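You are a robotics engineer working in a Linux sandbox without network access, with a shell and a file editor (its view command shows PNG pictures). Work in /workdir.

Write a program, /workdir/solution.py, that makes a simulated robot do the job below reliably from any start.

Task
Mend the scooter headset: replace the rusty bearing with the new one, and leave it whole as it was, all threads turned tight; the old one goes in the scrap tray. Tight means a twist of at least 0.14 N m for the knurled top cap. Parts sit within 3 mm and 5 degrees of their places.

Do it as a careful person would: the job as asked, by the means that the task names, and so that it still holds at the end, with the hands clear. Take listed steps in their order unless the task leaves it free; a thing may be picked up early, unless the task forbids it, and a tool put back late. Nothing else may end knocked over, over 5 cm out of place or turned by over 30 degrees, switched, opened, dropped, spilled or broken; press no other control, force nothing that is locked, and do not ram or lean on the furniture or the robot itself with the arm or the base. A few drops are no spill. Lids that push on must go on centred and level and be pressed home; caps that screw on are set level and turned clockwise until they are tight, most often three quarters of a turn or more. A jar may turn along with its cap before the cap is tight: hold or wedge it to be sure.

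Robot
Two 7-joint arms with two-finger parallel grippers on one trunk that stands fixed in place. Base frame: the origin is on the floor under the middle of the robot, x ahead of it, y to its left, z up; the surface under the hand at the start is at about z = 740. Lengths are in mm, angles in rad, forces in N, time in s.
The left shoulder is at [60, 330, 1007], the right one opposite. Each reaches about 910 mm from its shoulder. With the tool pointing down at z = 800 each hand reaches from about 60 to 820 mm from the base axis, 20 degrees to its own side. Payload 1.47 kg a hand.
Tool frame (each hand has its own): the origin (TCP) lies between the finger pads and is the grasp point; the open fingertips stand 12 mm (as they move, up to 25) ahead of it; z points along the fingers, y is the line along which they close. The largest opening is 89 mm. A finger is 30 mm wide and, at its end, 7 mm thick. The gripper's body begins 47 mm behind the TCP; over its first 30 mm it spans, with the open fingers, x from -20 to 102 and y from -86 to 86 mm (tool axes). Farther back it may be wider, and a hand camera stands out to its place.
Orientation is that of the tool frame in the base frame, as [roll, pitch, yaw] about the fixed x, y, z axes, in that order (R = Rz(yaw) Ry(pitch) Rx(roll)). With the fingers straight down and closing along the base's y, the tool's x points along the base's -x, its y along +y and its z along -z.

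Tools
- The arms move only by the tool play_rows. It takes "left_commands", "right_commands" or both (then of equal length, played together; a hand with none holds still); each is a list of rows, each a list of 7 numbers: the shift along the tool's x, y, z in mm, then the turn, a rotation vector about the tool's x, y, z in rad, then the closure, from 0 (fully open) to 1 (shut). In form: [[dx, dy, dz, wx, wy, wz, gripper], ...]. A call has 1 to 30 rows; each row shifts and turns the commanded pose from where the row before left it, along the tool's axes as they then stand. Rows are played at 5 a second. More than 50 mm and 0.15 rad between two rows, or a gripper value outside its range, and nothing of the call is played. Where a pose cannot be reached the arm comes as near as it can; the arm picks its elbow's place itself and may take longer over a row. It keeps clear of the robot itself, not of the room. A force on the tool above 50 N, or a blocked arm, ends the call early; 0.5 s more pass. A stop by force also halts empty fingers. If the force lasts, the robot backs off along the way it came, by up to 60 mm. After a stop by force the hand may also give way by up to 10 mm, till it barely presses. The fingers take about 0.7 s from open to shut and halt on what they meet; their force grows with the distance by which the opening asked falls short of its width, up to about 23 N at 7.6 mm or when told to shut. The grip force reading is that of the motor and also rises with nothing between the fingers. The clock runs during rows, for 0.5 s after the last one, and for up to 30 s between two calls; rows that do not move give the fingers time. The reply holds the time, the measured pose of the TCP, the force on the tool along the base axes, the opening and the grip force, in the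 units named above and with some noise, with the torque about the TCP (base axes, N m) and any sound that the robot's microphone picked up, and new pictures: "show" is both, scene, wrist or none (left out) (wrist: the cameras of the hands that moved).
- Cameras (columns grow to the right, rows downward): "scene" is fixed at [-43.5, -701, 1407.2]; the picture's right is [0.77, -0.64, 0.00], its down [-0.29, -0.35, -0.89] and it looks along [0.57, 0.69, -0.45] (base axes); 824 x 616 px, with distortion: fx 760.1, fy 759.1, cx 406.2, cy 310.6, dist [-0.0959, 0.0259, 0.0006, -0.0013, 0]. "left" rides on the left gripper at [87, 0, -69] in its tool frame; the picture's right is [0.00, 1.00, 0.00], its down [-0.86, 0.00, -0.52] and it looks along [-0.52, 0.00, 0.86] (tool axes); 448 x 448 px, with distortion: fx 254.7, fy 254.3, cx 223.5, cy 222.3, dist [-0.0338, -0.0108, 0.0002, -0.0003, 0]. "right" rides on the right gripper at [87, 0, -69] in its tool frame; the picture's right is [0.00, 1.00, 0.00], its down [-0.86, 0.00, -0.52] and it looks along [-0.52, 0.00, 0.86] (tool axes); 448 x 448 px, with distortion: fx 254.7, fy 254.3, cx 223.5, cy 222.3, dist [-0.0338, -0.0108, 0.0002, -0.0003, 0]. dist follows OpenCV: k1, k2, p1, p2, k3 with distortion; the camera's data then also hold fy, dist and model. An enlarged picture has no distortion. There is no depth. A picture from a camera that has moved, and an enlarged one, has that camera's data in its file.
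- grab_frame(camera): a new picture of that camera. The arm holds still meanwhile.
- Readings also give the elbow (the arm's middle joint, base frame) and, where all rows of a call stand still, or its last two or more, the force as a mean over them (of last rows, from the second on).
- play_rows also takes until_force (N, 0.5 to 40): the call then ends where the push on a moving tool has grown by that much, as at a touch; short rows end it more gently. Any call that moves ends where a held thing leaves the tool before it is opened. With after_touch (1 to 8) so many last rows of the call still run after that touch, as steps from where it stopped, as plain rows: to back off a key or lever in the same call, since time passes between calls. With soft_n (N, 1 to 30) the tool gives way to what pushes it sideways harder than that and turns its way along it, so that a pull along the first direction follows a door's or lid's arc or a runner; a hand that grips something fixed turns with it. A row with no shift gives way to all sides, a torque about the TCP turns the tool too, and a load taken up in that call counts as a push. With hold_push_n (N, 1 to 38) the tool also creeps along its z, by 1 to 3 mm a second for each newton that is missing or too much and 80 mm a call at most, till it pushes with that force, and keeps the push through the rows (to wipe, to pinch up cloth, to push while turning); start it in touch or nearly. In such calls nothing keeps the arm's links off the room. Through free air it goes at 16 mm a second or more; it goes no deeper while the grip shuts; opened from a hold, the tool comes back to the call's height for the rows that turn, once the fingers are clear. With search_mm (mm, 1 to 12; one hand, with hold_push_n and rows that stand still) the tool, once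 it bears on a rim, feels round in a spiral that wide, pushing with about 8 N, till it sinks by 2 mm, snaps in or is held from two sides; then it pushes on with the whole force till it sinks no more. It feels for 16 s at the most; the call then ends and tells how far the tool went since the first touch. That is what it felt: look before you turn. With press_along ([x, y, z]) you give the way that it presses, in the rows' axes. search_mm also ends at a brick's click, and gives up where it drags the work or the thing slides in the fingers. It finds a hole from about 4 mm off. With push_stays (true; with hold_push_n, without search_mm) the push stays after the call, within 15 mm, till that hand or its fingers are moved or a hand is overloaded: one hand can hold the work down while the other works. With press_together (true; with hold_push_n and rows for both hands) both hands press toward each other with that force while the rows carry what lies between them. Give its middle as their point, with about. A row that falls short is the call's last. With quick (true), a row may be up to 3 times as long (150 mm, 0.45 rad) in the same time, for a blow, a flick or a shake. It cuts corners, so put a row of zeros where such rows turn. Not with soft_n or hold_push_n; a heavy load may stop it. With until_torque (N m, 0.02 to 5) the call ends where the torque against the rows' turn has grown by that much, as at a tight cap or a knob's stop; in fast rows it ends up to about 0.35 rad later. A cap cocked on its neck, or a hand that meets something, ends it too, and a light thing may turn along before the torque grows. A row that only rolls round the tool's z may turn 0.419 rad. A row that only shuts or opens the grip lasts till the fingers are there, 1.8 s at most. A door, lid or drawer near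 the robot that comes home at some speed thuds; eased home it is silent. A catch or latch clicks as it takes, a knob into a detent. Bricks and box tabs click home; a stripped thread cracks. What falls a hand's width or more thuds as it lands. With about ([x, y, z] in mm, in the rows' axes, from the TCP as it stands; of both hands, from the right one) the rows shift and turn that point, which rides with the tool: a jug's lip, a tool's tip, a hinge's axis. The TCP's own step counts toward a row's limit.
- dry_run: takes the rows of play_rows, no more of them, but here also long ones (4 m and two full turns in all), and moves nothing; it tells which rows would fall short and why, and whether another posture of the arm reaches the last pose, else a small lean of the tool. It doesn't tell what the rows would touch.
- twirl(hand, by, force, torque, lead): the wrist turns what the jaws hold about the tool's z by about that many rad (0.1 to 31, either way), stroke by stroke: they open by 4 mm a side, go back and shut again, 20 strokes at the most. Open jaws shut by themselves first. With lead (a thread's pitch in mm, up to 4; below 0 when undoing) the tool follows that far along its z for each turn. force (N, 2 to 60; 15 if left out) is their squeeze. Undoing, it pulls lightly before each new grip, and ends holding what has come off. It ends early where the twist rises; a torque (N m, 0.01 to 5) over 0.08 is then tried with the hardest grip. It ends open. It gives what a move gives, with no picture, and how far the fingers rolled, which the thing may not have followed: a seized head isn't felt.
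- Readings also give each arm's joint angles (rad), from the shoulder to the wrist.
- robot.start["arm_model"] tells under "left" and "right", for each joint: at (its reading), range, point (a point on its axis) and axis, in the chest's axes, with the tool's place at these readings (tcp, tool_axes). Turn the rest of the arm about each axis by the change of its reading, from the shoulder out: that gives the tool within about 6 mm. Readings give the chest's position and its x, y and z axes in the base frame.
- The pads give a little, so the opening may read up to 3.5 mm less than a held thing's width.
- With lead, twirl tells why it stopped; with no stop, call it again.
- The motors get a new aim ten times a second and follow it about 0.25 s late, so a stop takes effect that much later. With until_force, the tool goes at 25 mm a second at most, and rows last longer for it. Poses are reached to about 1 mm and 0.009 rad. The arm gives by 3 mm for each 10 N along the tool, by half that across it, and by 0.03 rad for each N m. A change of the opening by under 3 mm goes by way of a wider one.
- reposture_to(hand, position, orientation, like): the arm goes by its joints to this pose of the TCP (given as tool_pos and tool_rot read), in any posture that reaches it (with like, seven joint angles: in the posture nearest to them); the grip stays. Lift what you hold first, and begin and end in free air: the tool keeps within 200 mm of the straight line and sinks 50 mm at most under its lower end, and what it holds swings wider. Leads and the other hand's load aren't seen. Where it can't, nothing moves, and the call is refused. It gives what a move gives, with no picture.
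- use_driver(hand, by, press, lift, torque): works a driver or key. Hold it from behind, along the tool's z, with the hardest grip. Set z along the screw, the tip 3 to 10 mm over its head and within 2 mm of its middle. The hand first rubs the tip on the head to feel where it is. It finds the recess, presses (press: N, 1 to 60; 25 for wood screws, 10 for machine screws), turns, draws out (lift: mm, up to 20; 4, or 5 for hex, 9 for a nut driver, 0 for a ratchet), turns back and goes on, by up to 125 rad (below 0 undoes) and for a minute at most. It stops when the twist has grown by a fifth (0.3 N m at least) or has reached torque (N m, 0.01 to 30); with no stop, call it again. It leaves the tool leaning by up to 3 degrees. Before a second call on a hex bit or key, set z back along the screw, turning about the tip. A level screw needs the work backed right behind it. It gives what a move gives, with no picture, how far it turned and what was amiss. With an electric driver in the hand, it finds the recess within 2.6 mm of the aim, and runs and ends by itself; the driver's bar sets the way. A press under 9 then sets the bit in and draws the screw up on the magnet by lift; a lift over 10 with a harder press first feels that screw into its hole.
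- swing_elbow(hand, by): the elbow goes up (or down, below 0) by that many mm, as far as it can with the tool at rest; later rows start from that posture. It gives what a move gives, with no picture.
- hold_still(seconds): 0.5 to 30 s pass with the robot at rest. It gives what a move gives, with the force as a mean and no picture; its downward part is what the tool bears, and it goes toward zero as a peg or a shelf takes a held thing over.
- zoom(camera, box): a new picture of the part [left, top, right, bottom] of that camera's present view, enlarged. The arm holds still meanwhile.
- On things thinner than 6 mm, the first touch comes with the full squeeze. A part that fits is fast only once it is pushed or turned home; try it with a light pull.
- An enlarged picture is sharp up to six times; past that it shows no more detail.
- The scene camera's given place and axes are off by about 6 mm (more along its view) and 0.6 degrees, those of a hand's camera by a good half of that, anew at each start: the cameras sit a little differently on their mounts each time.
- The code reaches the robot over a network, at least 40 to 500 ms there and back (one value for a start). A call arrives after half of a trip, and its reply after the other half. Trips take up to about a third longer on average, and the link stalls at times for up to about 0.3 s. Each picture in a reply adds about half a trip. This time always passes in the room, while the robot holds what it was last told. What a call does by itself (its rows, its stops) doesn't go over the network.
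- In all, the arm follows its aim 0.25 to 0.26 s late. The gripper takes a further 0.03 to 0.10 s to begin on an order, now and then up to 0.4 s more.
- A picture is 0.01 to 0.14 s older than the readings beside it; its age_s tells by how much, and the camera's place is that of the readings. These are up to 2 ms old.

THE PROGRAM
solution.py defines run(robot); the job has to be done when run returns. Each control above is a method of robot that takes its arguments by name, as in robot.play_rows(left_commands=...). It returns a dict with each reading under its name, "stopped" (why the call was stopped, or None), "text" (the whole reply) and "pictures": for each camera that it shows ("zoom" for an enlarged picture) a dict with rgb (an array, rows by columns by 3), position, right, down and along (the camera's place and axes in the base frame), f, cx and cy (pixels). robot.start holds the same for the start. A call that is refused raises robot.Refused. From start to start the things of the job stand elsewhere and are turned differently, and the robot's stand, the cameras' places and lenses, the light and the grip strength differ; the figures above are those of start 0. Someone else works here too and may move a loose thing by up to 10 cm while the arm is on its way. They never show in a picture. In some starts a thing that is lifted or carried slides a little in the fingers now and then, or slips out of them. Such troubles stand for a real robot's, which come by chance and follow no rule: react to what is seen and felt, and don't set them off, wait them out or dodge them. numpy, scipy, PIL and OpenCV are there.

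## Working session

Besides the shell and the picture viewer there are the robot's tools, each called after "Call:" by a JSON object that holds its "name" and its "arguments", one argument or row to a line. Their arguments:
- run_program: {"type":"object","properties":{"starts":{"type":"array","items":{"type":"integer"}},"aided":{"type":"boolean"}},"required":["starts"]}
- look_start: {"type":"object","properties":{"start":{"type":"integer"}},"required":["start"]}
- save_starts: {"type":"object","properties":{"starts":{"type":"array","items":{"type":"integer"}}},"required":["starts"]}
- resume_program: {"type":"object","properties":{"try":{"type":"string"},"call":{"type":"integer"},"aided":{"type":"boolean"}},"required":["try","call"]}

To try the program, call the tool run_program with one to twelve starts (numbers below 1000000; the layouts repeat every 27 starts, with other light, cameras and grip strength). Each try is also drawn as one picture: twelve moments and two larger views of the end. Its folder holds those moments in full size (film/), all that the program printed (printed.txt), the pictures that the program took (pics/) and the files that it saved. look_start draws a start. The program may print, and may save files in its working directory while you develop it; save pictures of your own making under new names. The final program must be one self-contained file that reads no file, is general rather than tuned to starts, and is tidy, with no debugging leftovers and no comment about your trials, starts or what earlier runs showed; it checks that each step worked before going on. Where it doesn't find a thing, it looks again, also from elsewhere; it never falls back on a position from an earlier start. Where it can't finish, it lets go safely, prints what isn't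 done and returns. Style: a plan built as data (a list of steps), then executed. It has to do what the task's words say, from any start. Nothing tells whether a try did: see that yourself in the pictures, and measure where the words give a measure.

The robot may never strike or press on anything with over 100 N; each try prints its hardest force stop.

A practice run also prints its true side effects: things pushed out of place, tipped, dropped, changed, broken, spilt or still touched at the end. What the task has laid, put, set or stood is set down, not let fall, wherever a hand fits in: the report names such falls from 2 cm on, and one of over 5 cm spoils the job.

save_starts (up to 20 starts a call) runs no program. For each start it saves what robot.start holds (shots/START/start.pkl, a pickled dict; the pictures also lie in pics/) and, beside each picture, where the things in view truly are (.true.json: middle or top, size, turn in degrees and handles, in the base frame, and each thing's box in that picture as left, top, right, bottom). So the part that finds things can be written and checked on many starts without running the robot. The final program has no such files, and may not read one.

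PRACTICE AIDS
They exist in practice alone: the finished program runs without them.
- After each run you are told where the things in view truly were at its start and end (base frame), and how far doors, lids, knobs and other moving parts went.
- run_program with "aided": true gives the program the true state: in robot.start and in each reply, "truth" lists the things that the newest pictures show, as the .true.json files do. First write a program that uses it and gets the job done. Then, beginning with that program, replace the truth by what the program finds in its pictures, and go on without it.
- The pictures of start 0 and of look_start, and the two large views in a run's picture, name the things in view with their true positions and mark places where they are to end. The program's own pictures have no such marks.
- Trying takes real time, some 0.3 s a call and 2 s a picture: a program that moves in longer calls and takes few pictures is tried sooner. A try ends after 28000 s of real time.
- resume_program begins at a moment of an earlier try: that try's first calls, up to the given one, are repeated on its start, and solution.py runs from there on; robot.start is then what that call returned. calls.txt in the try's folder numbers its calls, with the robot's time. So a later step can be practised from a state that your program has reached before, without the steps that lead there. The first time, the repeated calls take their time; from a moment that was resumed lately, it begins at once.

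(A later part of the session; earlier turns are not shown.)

```bash
cd /workdir; cut -c1-260 runs/014_start9/log.txt | (head -62; echo ...; tail -32)
```

```text
1 t1.4 rest_left_arm reposture_to  p[306.6, -93.4, 1248.2] h180.1 w88.7 F[1.0, 0.4, -0.4] T0.01 q[0.68, -0.27, 0.06, 1.49, 0.02, 1.93, -2.4] 
2 t3.1 find_headset reposture_to  p[399.7, -157.0, 1228.3] h90.0 w88.7 F[0.3, 0.4, -0.6] T0.01 q[0.05, -0.42, -0.05, 1.92, 0.77, 1.62, -1.52] 
3 t4.0 find_headset 2  p[399.6, -156.9, 1227.4] h90.2 w88.7 F[0.11, -0.1, 0.01] T-0.03 q[0.05, -0.42, -0.05, 1.92, 0.77, 1.62, -1.52] 
4 t5.2 find_headset 3  p[400.6, -156.8, 1227.7] h89.7 w88.7 F[0.04, 0.03, -0.38] T0.0 q[0.05, -0.42, -0.04, 1.92, 0.76, 1.61, -1.5] 
5 PIC 0 find_headset
6 t6.8 find_headset 5  p[510.4, -145.9, 1206.0] h89.8 w88.7 F[0.86, 0.18, 0.31] T-0.02 q[0.07, -0.07, -0.04, 1.65, 0.78, 1.55, -1.55] 
7 PIC 1 find_headset
8 t8.7 find_headset 6  p[472.4, -4.6, 1149.8] h90.1 w88.7 F[0.3, 0.8, 0.17] T-0.04 q[0.23, -0.13, 0.16, 1.88, 0.82, 1.17, -1.43] 
9 PIC 2 find_headset
      spot_ring top cap [475.6, 13.5, 1056.3] d[1.0, 12.0, 0.0] score 1.00
      fit_circles [474.39, 13.64, 1073.52] d[-1.2, 0.2, 17.3] share 0.81
10 t11.7 travel:purple<calibrate:top 11  p[470.3, 9.0, 1142.9] h39.8 w88.7 F[-0.03, 0.3, 0.1] T0.0 q[0.04, -0.4, 0.59, 2.21, 0.48, 0.51, -0.35] 
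11 t14.4 calibrate:top<find_headset 11  p[469.0, 16.5, 1123.8] h-25.4 w88.7 F[0.07, -0.33, -0.17] T0.0 q[-0.87, -0.85, 1.35, 1.79, 0.2, 1.09, 0.98] 
12 PIC 3 calibrate:top<find_headset
13 t16.2 calibrate:top<find_headset 6  p[477.0, 12.8, 1116.5] h-10.2 w88.7 F[-0.15, 0.07, 0.12] T0.03 q[-1.02, -0.48, 1.49, 1.64, 0.26, 1.26, 0.67] 
14 PIC 4 calibrate:top<find_headset
15 t19.9 calibrate:top<find_headset 15  p[474.9, 16.4, 1115.9] h89.2 w88.7 F[-0.34, 0.08, -0.18] T0.01 q[-0.45, 0.09, 1.08, 1.65, 0.22, 1.24, -0.99] 
16 PIC 5 calibrate:top<find_headset
17 t22.3 calibrate:top<find_headset 9  p[468.9, 9.5, 1123.9] h39.9 w88.7 F[0.0, -0.15, 0.0] T0.01 q[-0.48, -0.63, 0.97, 2.2, 0.99, 0.69, -0.68] 
18 PIC 6 calibrate:top<find_headset
19 t24.8 calibrate:top<find_headset 9  p[473.7, 7.0, 1123.5] h90.1 w88.7 F[-0.32, -0.2, -0.36] T-0.02 q[-0.31, -0.14, 0.69, 1.93, 0.9, 1.15, -1.51] 
20 PIC 7 calibrate:top<find_headset
      fit_circles [468.95, 13.52, 1074.86] d[-5.4, -0.1, 1.3] share 0.65
      fit_circles [475.8, 11.75, 1084.16] d[1.4, -1.9, 10.6] share 0.52
      fit_circles [473.94, 15.74, 1076.33] d[-0.5, 2.1, 2.8] share 0.63
      fit_circles [472.13, 12.1, 1076.26] d[-2.3, -1.5, 2.7] share 0.51
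      fit_circles [474.27, 13.09, 1079.04] d[-0.1, -0.5, 5.5] share 0.51
      solve_mount [-2.08  0.18  7.84] [ 0.   -0.08  0.07] [ 471.84   14.85 1070.43] miss 0.97
      fit_circles [471.36, 14.77, 1068.58] d[-0.5, -0.1, -1.8] share 0.62
      fit_circles [470.04, 15.13, 1068.23] d[-1.8, 0.3, -2.2] share 0.40
      fit_circles [471.63, 14.18, 1068.88] d[-0.2, -0.7, -1.5] share 0.65
      fit_circles [471.9, 15.15, 1068.16] d[0.1, 0.3, -2.3] share 0.57
      fit_circles [471.93, 15.31, 1066.94] d[0.1, 0.5, -3.5] share 0.65
      solve_mount [-2.4  -0.42  4.26] [ 0.03 -0.1   0.09] [ 471.41   15.24 1071.64] miss 0.15
21 t28.2 travel:purple<clamp_heading 5  p[471.8, 8.4, 1124.2] h90.0 w88.7 F[-0.16, 0.0, 0.01] T0.0 q[-0.31, -0.14, 0.69, 1.92, 0.91, 1.15, -1.5] 
22 PIC 8 clamp_heading<find_headset
      lug_heading -89.3
23 t30.4 travel:purple<overlook 8  p[362.3, -52.4, 1146.2] h90.7 w88.7 F[-0.42, -0.25, 0.03] T0.02 q[-0.29, -0.61, 0.46, 2.22, 1.05, 1.47, -1.59] 
24 PIC 9 overlook<find_tray
      tray_corners [307.3, 20.3, 776.6] [128.4, 99.9]
25 t32.2 travel:purple<overlook 5  p[361.7, -53.3, 1143.0] h90.8 w88.7 F[0.09, -0.39, 0.17] T0.01 q[-0.29, -0.61, 0.46, 2.22, 1.04, 1.47, -1.59] 
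26 PIC 10 overlook<search:new
      spot_ring new bearing [313.5, 165.3, 764.6] d[-89.0, 231.0, 0.0] score 0.09
27 PIC 11 search:new
      spot_ring new bearing [313.5, 166.3, 764.6] d[0.0, 1.0, 0.0] score 0.89
28 t34.0 unscrew_cap<take:top 3  p[361.7, -53.4, 1143.0] h90.8 w56.0 F[0.09, -0.01, 0.07] T0.04 q[-0.29, -0.61, 0.46, 2.22, 1.04, 1.47, -1.59] 
29 t36.8 travel:top<unscrew_cap 11  p[473.2, 16.7, 1109.7] h39.9 w56.0 F[0.37, -0.09, 0.32] T0.02 q[-0.92, -0.52, 1.29, 1.79, 0.64, 1.2, -0.42] 
30 t38.5 unscrew_cap<take:top 4 {'until_force': 8} p[474.7, 17.5, 1089.9] h39.9 w56.0 F[0.09, 0.06, -0.13] T0.03 q[-0.92, -0.52, 1.32, 1.84, 0.65, 1.14, -0.43] 
31 t39.6 regrip_cap<unscrew_cap 3  p[474.7, 17.4, 1089.9] h39.9 w56.0 F[0.05, 0.16, -0.01] T-0.01 q[-0.92, -0.52, 1.32, 1.84, 0.65, 1.14, -0.43] 
32 t42.4 regrip_cap<unscrew_cap 11  p[474.1, 14.9, 1089.0] h-19.7 w56.0 F[0.26, -0.16, 0.11] T-0.03 q[-1.13, -0.87, 1.34, 1.64, 0.67, 1.41, 0.58] 
33 t43.5 regrip_cap<unscrew_cap 3  p[475.0, 14.2, 1088.6] h-20.1 w56.0 F[0.13, -0.01, -0.2] T-0.01 q[-1.14, -0.88, 1.34, 1.64, 0.66, 1.41, 0.59] 
34 t44.7 regrip_cap<unscrew_cap 3  p[474.5, 14.1, 1088.9] h-20.1 w56.0 F[-0.18, -0.2, -0.13] T0.0 q[-1.13, -0.88, 1.34, 1.64, 0.66, 1.41, 0.59] 
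35 t46.2 regrip_cap<unscrew_cap 3  p[473.7, 15.3, 1088.9] h-20.0 w37.8 F[0.4, 2.18, 0.16] T0.0 q[-1.14, -0.88, 1.34, 1.63, 0.66, 1.42, 0.59] 
36 t50.4 unscrew_cap<take:top 18  p[470.0, 20.0, 1089.1] h100.0 w37.8 F[-0.05, 5.32, 1.09] T-0.01 q[-1.43, -0.23, 1.85, 1.65, 0.58, 1.36, -1.41] 
37 t51.7 unscrew_cap<take:top 12 {'until_force': np.float64(6.09)} p[470.8, 20.1, 1089.4] h100.1 w37.8 F[0.3, 2.2, 0.6] T-0.04 q[-1.44, -0.24, 1.86, 1.64, 0.59, 1.37, -1.41] ["stopped in row 4 (right hand): the force on the tool changed by as much as was asked
38 t52.6 unscrew_cap<take:top 2  p[470.7, 20.1, 1089.4] h100.2 w37.8 F[0.16, 3.87, 0.03] T0.01 q[-1.44, -0.24, 1.86, 1.64, 0.59, 1.37, -1.41] 
39 t54.4 regrip_cap<unscrew_cap 3  p[470.8, 20.2, 1089.4] h100.1 w55.6 F[0.01, 0.11, -0.15] T-0.03 q[-1.44, -0.24, 1.86, 1.64, 0.59, 1.37, -1.41] 
40 t58.7 regrip_cap<unscrew_cap 19  p[475.0, 11.7, 1089.4] h-19.9 w55.6 F[-0.15, 0.28, -0.3] T-0.01 q[-1.13, -0.86, 1.35, 1.64, 0.64, 1.4, 0.59] 
41 t59.9 regrip_cap<unscrew_cap 3  p[474.7, 13.7, 1088.8] h-20.3 w55.6 F[-0.11, 0.21, 0.07] T0.02 q[-1.14, -0.86, 1.36, 1.63, 0.64, 1.41, 0.61] 
42 t61.0 regrip_cap<unscrew_cap 3  p[474.5, 14.2, 1089.6] h-19.8 w55.6 F[0.05, -0.01, 0.01] T0.02 q[-1.14, -0.86, 1.36, 1.63, 0.64, 1.41, 0.6] 
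43 t62.6 regrip_cap<unscrew_cap 3  p[473.7, 15.2, 1089.9] h-19.7 w38.1 F[0.2, 1.65, 1.39] T-0.01 q[-1.13, -0.86, 1.35, 1.64, 0.64, 1.4, 0.6] 
44 t66.7 unscrew_cap<take:top 18  p[469.7, 20.3, 1090.3] h100.1 w38.1 F[0.26, 6.24, 2.75] T-0.03 q[-1.43, -0.23, 1.86, 1.65, 0.57, 1.36, -1.4] 
...
118 t213.3 unscrew_cap<take:top 2  p[469.9, 20.8, 1093.0] h100.2 w37.9 F[0.05, 0.18, 0.34] T0.01 q[-1.44, -0.24, 1.86, 1.63, 0.58, 1.38, -1.4] 
119 t214.7 regrip_cap<unscrew_cap 3  p[469.9, 20.8, 1093.0] h100.2 w55.9 F[0.16, 0.19, -0.3] T0.03 q[-1.44, -0.24, 1.86, 1.63, 0.58, 1.38, -1.4] 
120 t219.0 regrip_cap<unscrew_cap 19  p[474.2, 14.1, 1093.1] h-19.9 w55.9 F[0.14, 0.11, -0.08] T0.0 q[-1.12, -0.84, 1.36, 1.63, 0.62, 1.4, 0.61] 
121 t220.2 regrip_cap<unscrew_cap 3  p[474.2, 14.1, 1092.0] h-19.9 w55.9 F[-0.49, -0.1, -0.33] T-0.01 q[-1.12, -0.84, 1.36, 1.64, 0.62, 1.39, 0.61] 
122 t221.3 regrip_cap<unscrew_cap 3  p[473.6, 13.9, 1092.0] h-20.3 w55.9 F[-0.09, -0.01, -0.26] T0.01 q[-1.13, -0.84, 1.36, 1.62, 0.62, 1.4, 0.62] 
123 t222.5 regrip_cap<unscrew_cap 3  p[474.8, 14.0, 1093.3] h-19.9 w55.9 F[-0.08, 0.05, 0.09] T0.0 q[-1.13, -0.83, 1.36, 1.63, 0.62, 1.4, 0.61] 
124 t224.0 regrip_cap<unscrew_cap 3  p[474.8, 14.5, 1093.5] h-19.8 w37.4 F[0.16, 0.49, 0.29] T0.02 q[-1.13, -0.83, 1.36, 1.63, 0.62, 1.4, 0.61] 
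125 t228.2 unscrew_cap<take:top 18  p[470.3, 20.5, 1094.0] h100.0 w37.4 F[-0.52, 2.95, 2.4] T-0.04 q[-1.46, -0.24, 1.88, 1.62, 0.58, 1.38, -1.4] 
126 t229.6 unscrew_cap<take:top 12 {'until_force': np.float64(7.4)} p[470.2, 20.5, 1094.1] h100.2 w37.4 F[-0.7, 2.6, 0.9] T-0.03 q[-1.45, -0.24, 1.87, 1.62, 0.58, 1.39, -1.4] ["stopped in row 4 (right hand): the force on the tool changed by as much as was aske
127 t230.5 unscrew_cap<take:top 2  p[470.4, 20.5, 1094.0] h100.1 w37.4 F[-0.26, 2.9, 0.25] T0.0 q[-1.46, -0.24, 1.87, 1.62, 0.58, 1.39, -1.4] 
128 t231.9 regrip_cap<unscrew_cap 3  p[471.2, 19.1, 1094.1] h100.0 w56.3 F[0.07, 0.42, -0.16] T0.01 q[-1.45, -0.24, 1.87, 1.62, 0.57, 1.38, -1.4] 
129 t236.2 regrip_cap<unscrew_cap 19  p[474.8, 13.6, 1093.2] h-20.2 w56.3 F[0.18, -0.5, -0.15] T0.01 q[-1.13, -0.82, 1.37, 1.63, 0.61, 1.39, 0.62] 
130 t237.4 regrip_cap<unscrew_cap 3  p[473.8, 13.8, 1092.1] h-20.2 w56.3 F[0.46, -0.25, 0.18] T0.0 q[-1.12, -0.83, 1.37, 1.63, 0.61, 1.39, 0.62] 
131 t238.5 regrip_cap<unscrew_cap 3  p[474.1, 14.8, 1093.2] h-19.7 w56.3 F[0.07, -0.09, 0.45] T-0.01 q[-1.12, -0.82, 1.37, 1.63, 0.61, 1.39, 0.62] 
132 t239.7 regrip_cap<unscrew_cap 3  p[474.1, 14.9, 1093.1] h-20.2 w56.3 F[0.09, -0.06, -0.16] T0.0 q[-1.13, -0.82, 1.37, 1.63, 0.61, 1.39, 0.63] 
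133 t241.0 regrip_cap<unscrew_cap 3  p[474.1, 15.0, 1093.2] h-20.3 w37.0 F[0.16, 0.33, 0.08] T-0.04 q[-1.13, -0.82, 1.37, 1.63, 0.61, 1.39, 0.63] 
134 t245.2 unscrew_cap<take:top 18  p[471.1, 19.5, 1093.4] h100.4 w37.0 F[-0.41, 3.39, 1.96] T-0.03 q[-1.45, -0.24, 1.87, 1.62, 0.58, 1.39, -1.41] 
135 t248.1 unscrew_cap<take:top 12 {'until_force': np.float64(6.96)} p[471.4, 17.7, 1113.5] h100.2 w37.0 F[-0.13, -0.08, -0.59] T-0.01 q[-1.48, -0.25, 1.87, 1.56, 0.59, 1.45, -1.4] 
136 PIC 12 see_in_hand:top<take:top
      fit_circles [471.73, 12.84, 1096.56] d[-0.1, -1.8, 0.3] share 0.50
137 t252.7 travel:top<put_aside:top 17  p[319.1, 247.0, 864.6] h91.0 w37.0 F[0.15, 0.15, -0.38] T0.03 q[-1.44, -0.57, 2.47, 1.79, 0.81, 0.7, -1.01] 
138 PIC 13 see_in_hand:top<set_down:top
      fit_circles [319.15, 241.83, 846.98] d[-0.0, -2.3, -0.3] share 0.51
139 t254.1 set_down:top<put_aside:top 3  p[319.4, 249.7, 824.5] h90.5 w37.0 F[0.05, 0.23, -0.98] T0.01 q[-1.47, -0.66, 2.51, 1.78, 0.88, 0.65, -1.06] 
140 t257.1 set_down:top<put_aside:top 14 {'until_force': 2.5} p[317.5, 246.1, 794.6] h90.5 w37.0 F[0.0, -0.1, 0.9] T0.01 q[-1.49, -0.7, 2.55, 1.79, 0.95, 0.61, -1.12] ["stopped in row 12 (right hand): the force on the tool changed by as much as was asked; the 
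141 t258.0 set_down:top<put_aside:top 2  p[317.5, 246.1, 794.6] h90.5 w37.0 F[-0.44, 0.2, 0.05] T-0.01 q[-1.49, -0.7, 2.55, 1.79, 0.95, 0.61, -1.12] 
142 t259.4 set_down:top<put_aside:top 3  p[317.5, 246.0, 794.6] h90.4 w56.5 F[-0.13, -0.01, 0.15] T0.03 q[-1.49, -0.7, 2.55, 1.8, 0.96, 0.59, -1.13] 
143 t260.9 set_down:top<put_aside:top 5  p[317.3, 246.6, 840.3] h90.4 w56.5 F[-0.18, 0.07, 0.23] T0.03 q[-1.44, -0.62, 2.47, 1.8, 0.88, 0.67, -1.05] 
144 PIC 14 put_aside:top
      spot_ring top cap [318.4, 241.3, 777.6] d[0.0, -2.0, 0.0] score 1.00
145 t263.2 travel:purple<calibrate:bar 18  p[317.6, 247.7, 1108.6] h90.8 w56.5 F[0.1, -0.5, 0.1] T-0.04 q[-1.4, -0.42, 2.27, 1.34, 0.54, 1.26, -0.72] ['right hand out of reach, approached as far as the arm can: row 8 (row 8: the arm would meet the other arm; s
!!! the arm fell short of its aim
```

```bash
cd /workdir; grep -E "solve_mount|lug_head|tray_corn" runs/014_start3/log.txt; cut -c1-230 runs/014_start3/log.txt | tail -75
```

```text
      solve_mount [-0.68 -0.12 -2.33] [-0.02 -0.04  0.07] [ 621.74  -32.29 1072.17] miss 0.32
      solve_mount [-0.46 -0.01 -1.67] [-0.   -0.12  0.21] [ 621.61  -32.26 1071.9 ] miss 0.42
      lug_heading -90.1
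      tray_corners [605.1, 170.9, 776.9] [99.0, 134.0]
      solve_mount [-0.81 -1.31 -5.05] [-0.05 -0.05  0.06] [ 622.22  -31.73 1057.22] miss 0.39
      solve_mount [-0.84 -1.08 -6.03] [-0.04 -0.01  0.01] [ 622.18  -31.84 1058.14] miss 0.46
      lug_heading -90.4
      tray_corners [607.1, 177.9, 776.9] [130.0, 100.0]
263 t517.1 set_down:centring<put_aside:centring 5  p[470.7, -338.1, 829.3] h90.0 w54.3 F[0.11, -0.04, 0.27] T0.0 q[-1.63, 0.85, 1.31, 2.31, -0.11, 0.85, -1.8] 
264 PIC 40 put_aside:centring
      spot_ring centring ring [471.5, -332.5, 761.1] d[0.0, -1.0, 0.0] score 0.96
265 t521.9 travel:purple<shows_on_top:rusty 19  p[623.9, -89.3, 1115.0] h89.8 w54.3 F[0.57, 0.39, -0.21] T0.02 q[-0.75, 0.65, 1.31, 1.46, 0.11, 1.14, -1.22] 
266 PIC 41 shows_on_top:rusty<pull_off:rusty
267 t524.2 travel:rusty<pull_off:rusty 6  p[622.3, -38.7, 1109.6] h89.9 w54.3 F[-0.19, 0.31, -0.07] T-0.02 q[-0.62, 0.66, 1.26, 1.44, 0.08, 1.08, -1.16] 
268 t525.6 pull_off:rusty<take:rusty 3  p[622.2, -38.7, 1108.5] h89.9 w54.3 F[-0.08, 0.02, 0.09] T-0.01 q[-0.62, 0.66, 1.26, 1.45, 0.08, 1.07, -1.16] 
269 t526.9 pull_off:rusty<take:rusty 3  p[622.7, -37.6, 1109.6] h89.9 w54.3 F[0.08, -0.24, 0.03] T0.02 q[-0.62, 0.66, 1.26, 1.44, 0.08, 1.08, -1.16] 
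270 t528.2 pull_off:rusty<take:rusty 3  p[622.3, -38.4, 1109.9] h89.6 w54.3 F[-0.13, 0.09, -0.22] T0.03 q[-0.62, 0.66, 1.26, 1.45, 0.09, 1.07, -1.15] 
271 t529.8 close_on:rusty<pull_off:rusty 3  p[622.3, -38.4, 1109.9] h89.6 w59.8 F[0.31, -0.02, 0.12] T-0.01 q[-0.62, 0.66, 1.26, 1.45, 0.09, 1.07, -1.15] 
272 t535.0 close_on:rusty<pull_off:rusty 13 {'until_force': 8} p[622.5, -38.4, 1009.1] h90.1 w59.8 F[-0.24, -0.12, 0.02] T0.01 q[-0.64, 0.73, 1.21, 1.66, 0.07, 0.86, -1.26] 
273 t536.3 close_on:rusty<pull_off:rusty 3  p[622.1, -38.3, 1009.2] h89.6 w59.8 F[0.16, 0.1, -0.47] T0.0 q[-0.65, 0.72, 1.22, 1.67, 0.07, 0.85, -1.26] 
274 t537.7 close_on:rusty<pull_off:rusty 3  p[622.3, -37.2, 1008.6] h90.1 w59.8 F[0.39, -0.39, -0.04] T-0.02 q[-0.64, 0.73, 1.21, 1.66, 0.07, 0.86, -1.26] 
275 t539.0 close_on:rusty<pull_off:rusty 3  p[622.0, -38.0, 1008.5] h90.1 w59.8 F[-0.12, 0.02, 0.13] T0.01 q[-0.65, 0.73, 1.22, 1.66, 0.07, 0.86, -1.26] 
276 t540.7 close_on:rusty<pull_off:rusty 3  p[622.0, -38.1, 1008.7] h90.1 w41.3 F[0.13, -0.21, 0.31] T0.02 q[-0.65, 0.73, 1.22, 1.66, 0.07, 0.86, -1.26] 
277 t545.7 pull_off:rusty<take:rusty 21 {'until_force': 8} p[622.1, -38.2, 1099.8] h89.6 w41.3 F[0.19, -0.11, 0.0] T-0.01 q[-0.63, 0.65, 1.25, 1.48, 0.1, 1.05, -1.17] 
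278 PIC 42 see_in_hand:rusty<take:rusty
      fit_circles [622.78, -31.95, 1079.07] d[0.7, -0.0, 1.9] share 0.55
279 t550.8 travel:rusty<scrap:rusty 19  p[600.0, 169.1, 868.7] h20.1 w41.3 F[0.08, 0.4, -0.61] T0.0 q[0.67, 0.7, 0.1, 1.57, -1.24, 0.35, 1.47] 
280 PIC 43 scrap:rusty
      tray_corners [607.1, 177.9, 776.9] [130.0, 100.0]
281 PIC 44 see_in_hand:rusty<set_down:rusty
      fit_circles [605.3, 171.94, 848.45] d[-0.5, 0.7, 2.4] share 0.47
282 t553.3 set_down:rusty<scrap:rusty 4  p[601.0, 174.8, 815.3] h20.0 w41.3 F[0.08, -0.23, -0.48] T0.01 q[0.73, 0.81, 0.03, 1.51, -1.35, 0.3, 1.61] 
283 t556.2 set_down:rusty<scrap:rusty 14 {'until_force': 2.5} p[602.6, 175.1, 787.9] h19.9 w41.3 F[-0.8, 0.7, 0.0] T0.0 q[0.74, 0.88, -0.0, 1.48, -1.41, 0.27, 1.69] ["stopped in row 11 (right hand): the force on the tool changed b
284 t557.3 set_down:rusty<scrap:rusty 2  p[602.7, 175.0, 787.9] h19.9 w41.3 F[-0.11, 0.31, 0.15] T0.04 q[0.74, 0.88, -0.0, 1.48, -1.4, 0.27, 1.69] 
285 t558.8 set_down:rusty<scrap:rusty 3  p[602.7, 175.0, 787.9] h19.9 w53.4 F[0.29, -0.03, -0.06] T0.02 q[0.74, 0.88, -0.0, 1.48, -1.4, 0.27, 1.69] 
286 t560.6 set_down:rusty<scrap:rusty 5  p[602.1, 175.1, 833.3] h19.9 w53.4 F[-0.29, -0.09, 0.11] T-0.02 q[0.71, 0.78, 0.05, 1.52, -1.3, 0.31, 1.56] 
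287 PIC 45 scrap:rusty
      fit_circles [607.88, 177.77, 767.56] d[0.8, -0.1, 2.4] share 0.84
288 t562.7 pick_up:new<take:new 3  p[602.2, 175.0, 833.2] h19.9 w59.5 F[0.01, -0.01, 0.24] T0.0 q[0.71, 0.78, 0.05, 1.52, -1.3, 0.31, 1.56] 
289 t568.5 travel:new<locate:new 25  p[460.7, 112.7, 834.7] h90.2 w59.5 F[0.61, -0.09, -0.53] T-0.01 q[-0.21, 0.72, 1.02, 2.15, 0.44, 0.12, -1.47] 
290 PIC 46 locate:new<pick_up:new
      spot_ring new bearing [462.4, 117.9, 764.9] d[2.0, -1.0, 0.0] score 0.65
      fit_circles [461.97, 117.71, 772.57] d[-0.5, -0.2, 7.7] share 0.77
291 t570.3 close_on:new<pick_up:new 3  p[460.8, 112.7, 834.9] h90.2 w59.5 F[-0.15, -0.11, 0.06] T0.02 q[-0.21, 0.72, 1.02, 2.15, 0.44, 0.12, -1.47] 
292 t573.1 close_on:new<pick_up:new 7 {'until_force': 8} p[461.5, 111.2, 792.1] h90.2 w59.5 F[-0.24, 0.25, 0.16] T-0.02 q[-0.18, 0.84, 0.98, 2.13, 0.4, 0.05, -1.52] 
293 t574.4 close_on:new<pick_up:new 3  p[462.3, 111.3, 793.2] h89.6 w59.5 F[0.2, -0.25, -0.13] T-0.04 q[-0.19, 0.85, 0.99, 2.14, 0.4, 0.03, -1.52] 
294 t576.0 close_on:new<pick_up:new 3  p[462.3, 111.3, 793.2] h89.6 w41.5 F[-0.09, 0.18, -0.15] T-0.02 q[-0.19, 0.85, 0.99, 2.14, 0.4, 0.03, -1.52] 
295 t577.7 pick_up:new<take:new 5  p[462.0, 111.4, 817.8] h89.6 w41.5 F[-0.31, -0.3, 0.06] T-0.01 q[-0.22, 0.78, 1.02, 2.15, 0.42, 0.07, -1.48] 
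296 PIC 47 see_in_hand:new<take:new
      fit_circles [462.88, 117.82, 797.6] d[0.8, -0.0, 1.9] share 0.78
297 t582.4 travel:new<fit:new 17  p[621.7, -37.7, 1111.4] h89.9 w41.5 F[-0.19, -0.29, -0.21] T0.03 q[-0.53, 0.55, 1.08, 1.44, 0.26, 1.1, -1.25] 
298 t583.8 thread_on:new<fit:new 3  p[621.6, -37.7, 1093.2] h89.9 w41.5 F[-0.08, -0.14, -0.46] T-0.01 q[-0.55, 0.55, 1.08, 1.49, 0.27, 1.05, -1.28] 
299 PIC 48 see_in_hand:new<thread_on:new
      fit_circles [622.63, -31.13, 1072.83] d[0.9, 0.5, 1.8] share 0.80
300 t585.7 thread_on:new<fit:new 3  p[621.2, -38.3, 1088.5] h89.8 w41.5 F[0.02, -0.34, -0.56] T0.0 q[-0.55, 0.55, 1.08, 1.5, 0.28, 1.05, -1.29] 
301 t587.0 thread_on:new<fit:new 3  p[621.1, -38.6, 1089.6] h89.8 w41.5 F[0.04, -0.11, -0.17] T-0.04 q[-0.55, 0.55, 1.08, 1.5, 0.28, 1.05, -1.29] 
302 t589.5 thread_on:new<fit:new 9 {'until_force': 3.5} p[620.9, -38.5, 1078.3] h89.8 w41.5 F[-0.4, -0.01, -0.53] T-0.01 q[-0.56, 0.55, 1.08, 1.53, 0.28, 1.02, -1.31] 
303 t594.4 thread_on:new<fit:new 21 {'until_force': 6} p[622.1, -38.6, 1008.1] h89.8 w41.5 F[0.1, 0.6, 0.1] T0.04 q[-0.56, 0.61, 1.05, 1.66, 0.28, 0.87, -1.39] ["stopped in row 20 (right hand): the force on the tool changed by as 
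304 t595.5 thread_on:new<fit:new 2  p[622.0, -38.4, 1008.1] h89.8 w41.5 F[-0.08, -0.19, -0.29] T0.03 q[-0.56, 0.61, 1.05, 1.66, 0.28, 0.87, -1.39] 
305 t597.0 fit:new 3  p[622.1, -38.4, 1008.1] h89.8 w59.7 F[0.12, 0.15, -0.07] T0.03 q[-0.56, 0.61, 1.05, 1.66, 0.28, 0.87, -1.39] 
306 t599.4 fit:new 8  p[621.8, -38.9, 1114.7] h89.8 w59.7 F[-0.2, 0.0, 0.04] T-0.01 q[-0.53, 0.53, 1.07, 1.43, 0.28, 1.11, -1.26] 
307 t601.3 travel:purple<shows_on_top:new 6  p[621.7, -88.8, 1114.4] h89.8 w59.7 F[-0.26, -0.41, -0.06] T0.02 q[-0.66, 0.5, 1.09, 1.47, 0.32, 1.17, -1.34] 
308 PIC 49 shows_on_top:new<fit:new
309 t603.0 pick_up:centring<take:centring 3  p[621.8, -88.6, 1114.5] h89.8 w54.8 F[0.0, 0.14, -0.19] T0.01 q[-0.66, 0.5, 1.09, 1.47, 0.32, 1.17, -1.34] 
310 t607.3 travel:centring<locate:centring 18  p[471.2, -335.4, 834.9] h90.1 w54.8 F[0.16, -0.02, -0.72] T0.03 q[-1.34, 0.44, 1.02, 2.29, 0.47, 0.95, -2.23] 
311 PIC 50 locate:centring<pick_up:centring
      spot_ring centring ring [471.6, -332.4, 761.1] d[0.0, -1.0, 0.0] score 0.97
      fit_circles [471.65, -332.01, 763.31] d[0.0, 0.4, 2.2] share 0.89
312 t609.1 close_on:centring<pick_up:centring 3  p[471.2, -335.3, 835.0] h90.1 w54.8 F[0.03, 0.16, -0.13] T0.02 q[-1.34, 0.44, 1.02, 2.29, 0.47, 0.95, -2.23] 
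313 t612.1 close_on:centring<pick_up:centring 7 {'until_force': 8} p[472.3, -339.0, 786.6] h90.1 w54.1 F[0.19, 0.39, -0.02] T0.03 q[-1.25, 0.57, 0.91, 2.28, 0.39, 0.83, -2.24] 
314 t613.5 close_on:centring<pick_up:centring 3  p[471.3, -338.2, 787.9] h89.6 w54.9 F[-0.13, -0.12, -0.26] T0.02 q[-1.25, 0.56, 0.92, 2.3, 0.4, 0.82, -2.23] 
315 t614.8 close_on:centring<pick_up:centring 3  p[472.3, -338.6, 787.8] h90.1 w54.9 F[-0.08, -0.17, -0.46] T-0.03 q[-1.25, 0.57, 0.92, 2.28, 0.4, 0.83, -2.24] 
316 t616.2 close_on:centring<pick_up:centring 3  p[471.2, -338.6, 788.0] h90.2 w54.4 F[0.18, -0.12, -0.21] T0.02 q[-1.25, 0.56, 0.92, 2.29, 0.39, 0.83, -2.24] 
317 t618.0 close_on:centring<pick_up:centring 3  p[471.8, -339.3, 788.3] h90.1 w0.0 F[-0.14, 0.29, 0.28] T0.01 q[-1.25, 0.56, 0.92, 2.29, 0.39, 0.83, -2.23] 
318 t619.7 close_on:centring<pick_up:centring 3  p[471.3, -338.9, 788.1] h90.1 w54.9 F[0.01, 0.22, 0.13] T0.0 q[-1.25, 0.56, 0.92, 2.29, 0.4, 0.83, -2.24] 
319 t621.0 close_on:centring<pick_up:centring 3 {'until_force': 8} p[472.3, -338.8, 788.2] h90.1 w54.9 F[-0.09, 0.14, -0.13] T0.02 q[-1.25, 0.57, 0.92, 2.28, 0.4, 0.84, -2.24] 
320 t622.4 close_on:centring<pick_up:centring 3  p[470.9, -338.0, 789.3] h89.5 w54.9 F[-0.41, 0.14, 0.04] T-0.02 q[-1.26, 0.56, 0.93, 2.3, 0.41, 0.82, -2.24] 
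321 t623.7 close_on:centring<pick_up:centring 3  p[472.0, -338.5, 788.6] h90.1 w54.9 F[-0.01, 0.02, 0.22] T0.02 q[-1.25, 0.56, 0.92, 2.29, 0.4, 0.83, -2.24] 
322 t625.1 close_on:centring<pick_up:centring 3  p[471.1, -338.2, 788.4] h90.1 w54.9 F[0.1, -0.07, -0.04] T0.0 q[-1.25, 0.57, 0.92, 2.29, 0.4, 0.84, -2.24] 
323 t626.8 close_on:centring<pick_up:centring 3  p[471.1, -338.2, 788.3] h90.1 w0.2 F[0.03, -0.19, 0.27] T-0.05 q[-1.25, 0.57, 0.92, 2.28, 0.4, 0.84, -2.24] 
324 t628.6 close_on:centring<pick_up:centring 3  p[471.2, -338.4, 788.5] h90.2 w55.3 F[0.0, 0.07, 0.11] T0.0 q[-1.25, 0.57, 0.92, 2.28, 0.4, 0.84, -2.24] 
325 t629.9 close_on:centring<pick_up:centring 3  p[471.6, -338.7, 812.7] h90.2 w55.6 F[-0.03, 0.36, 0.48] T0.02 q[-1.29, 0.5, 0.96, 2.28, 0.43, 0.9, -2.23] 
!!! the fingers did not close on the centring ring
```

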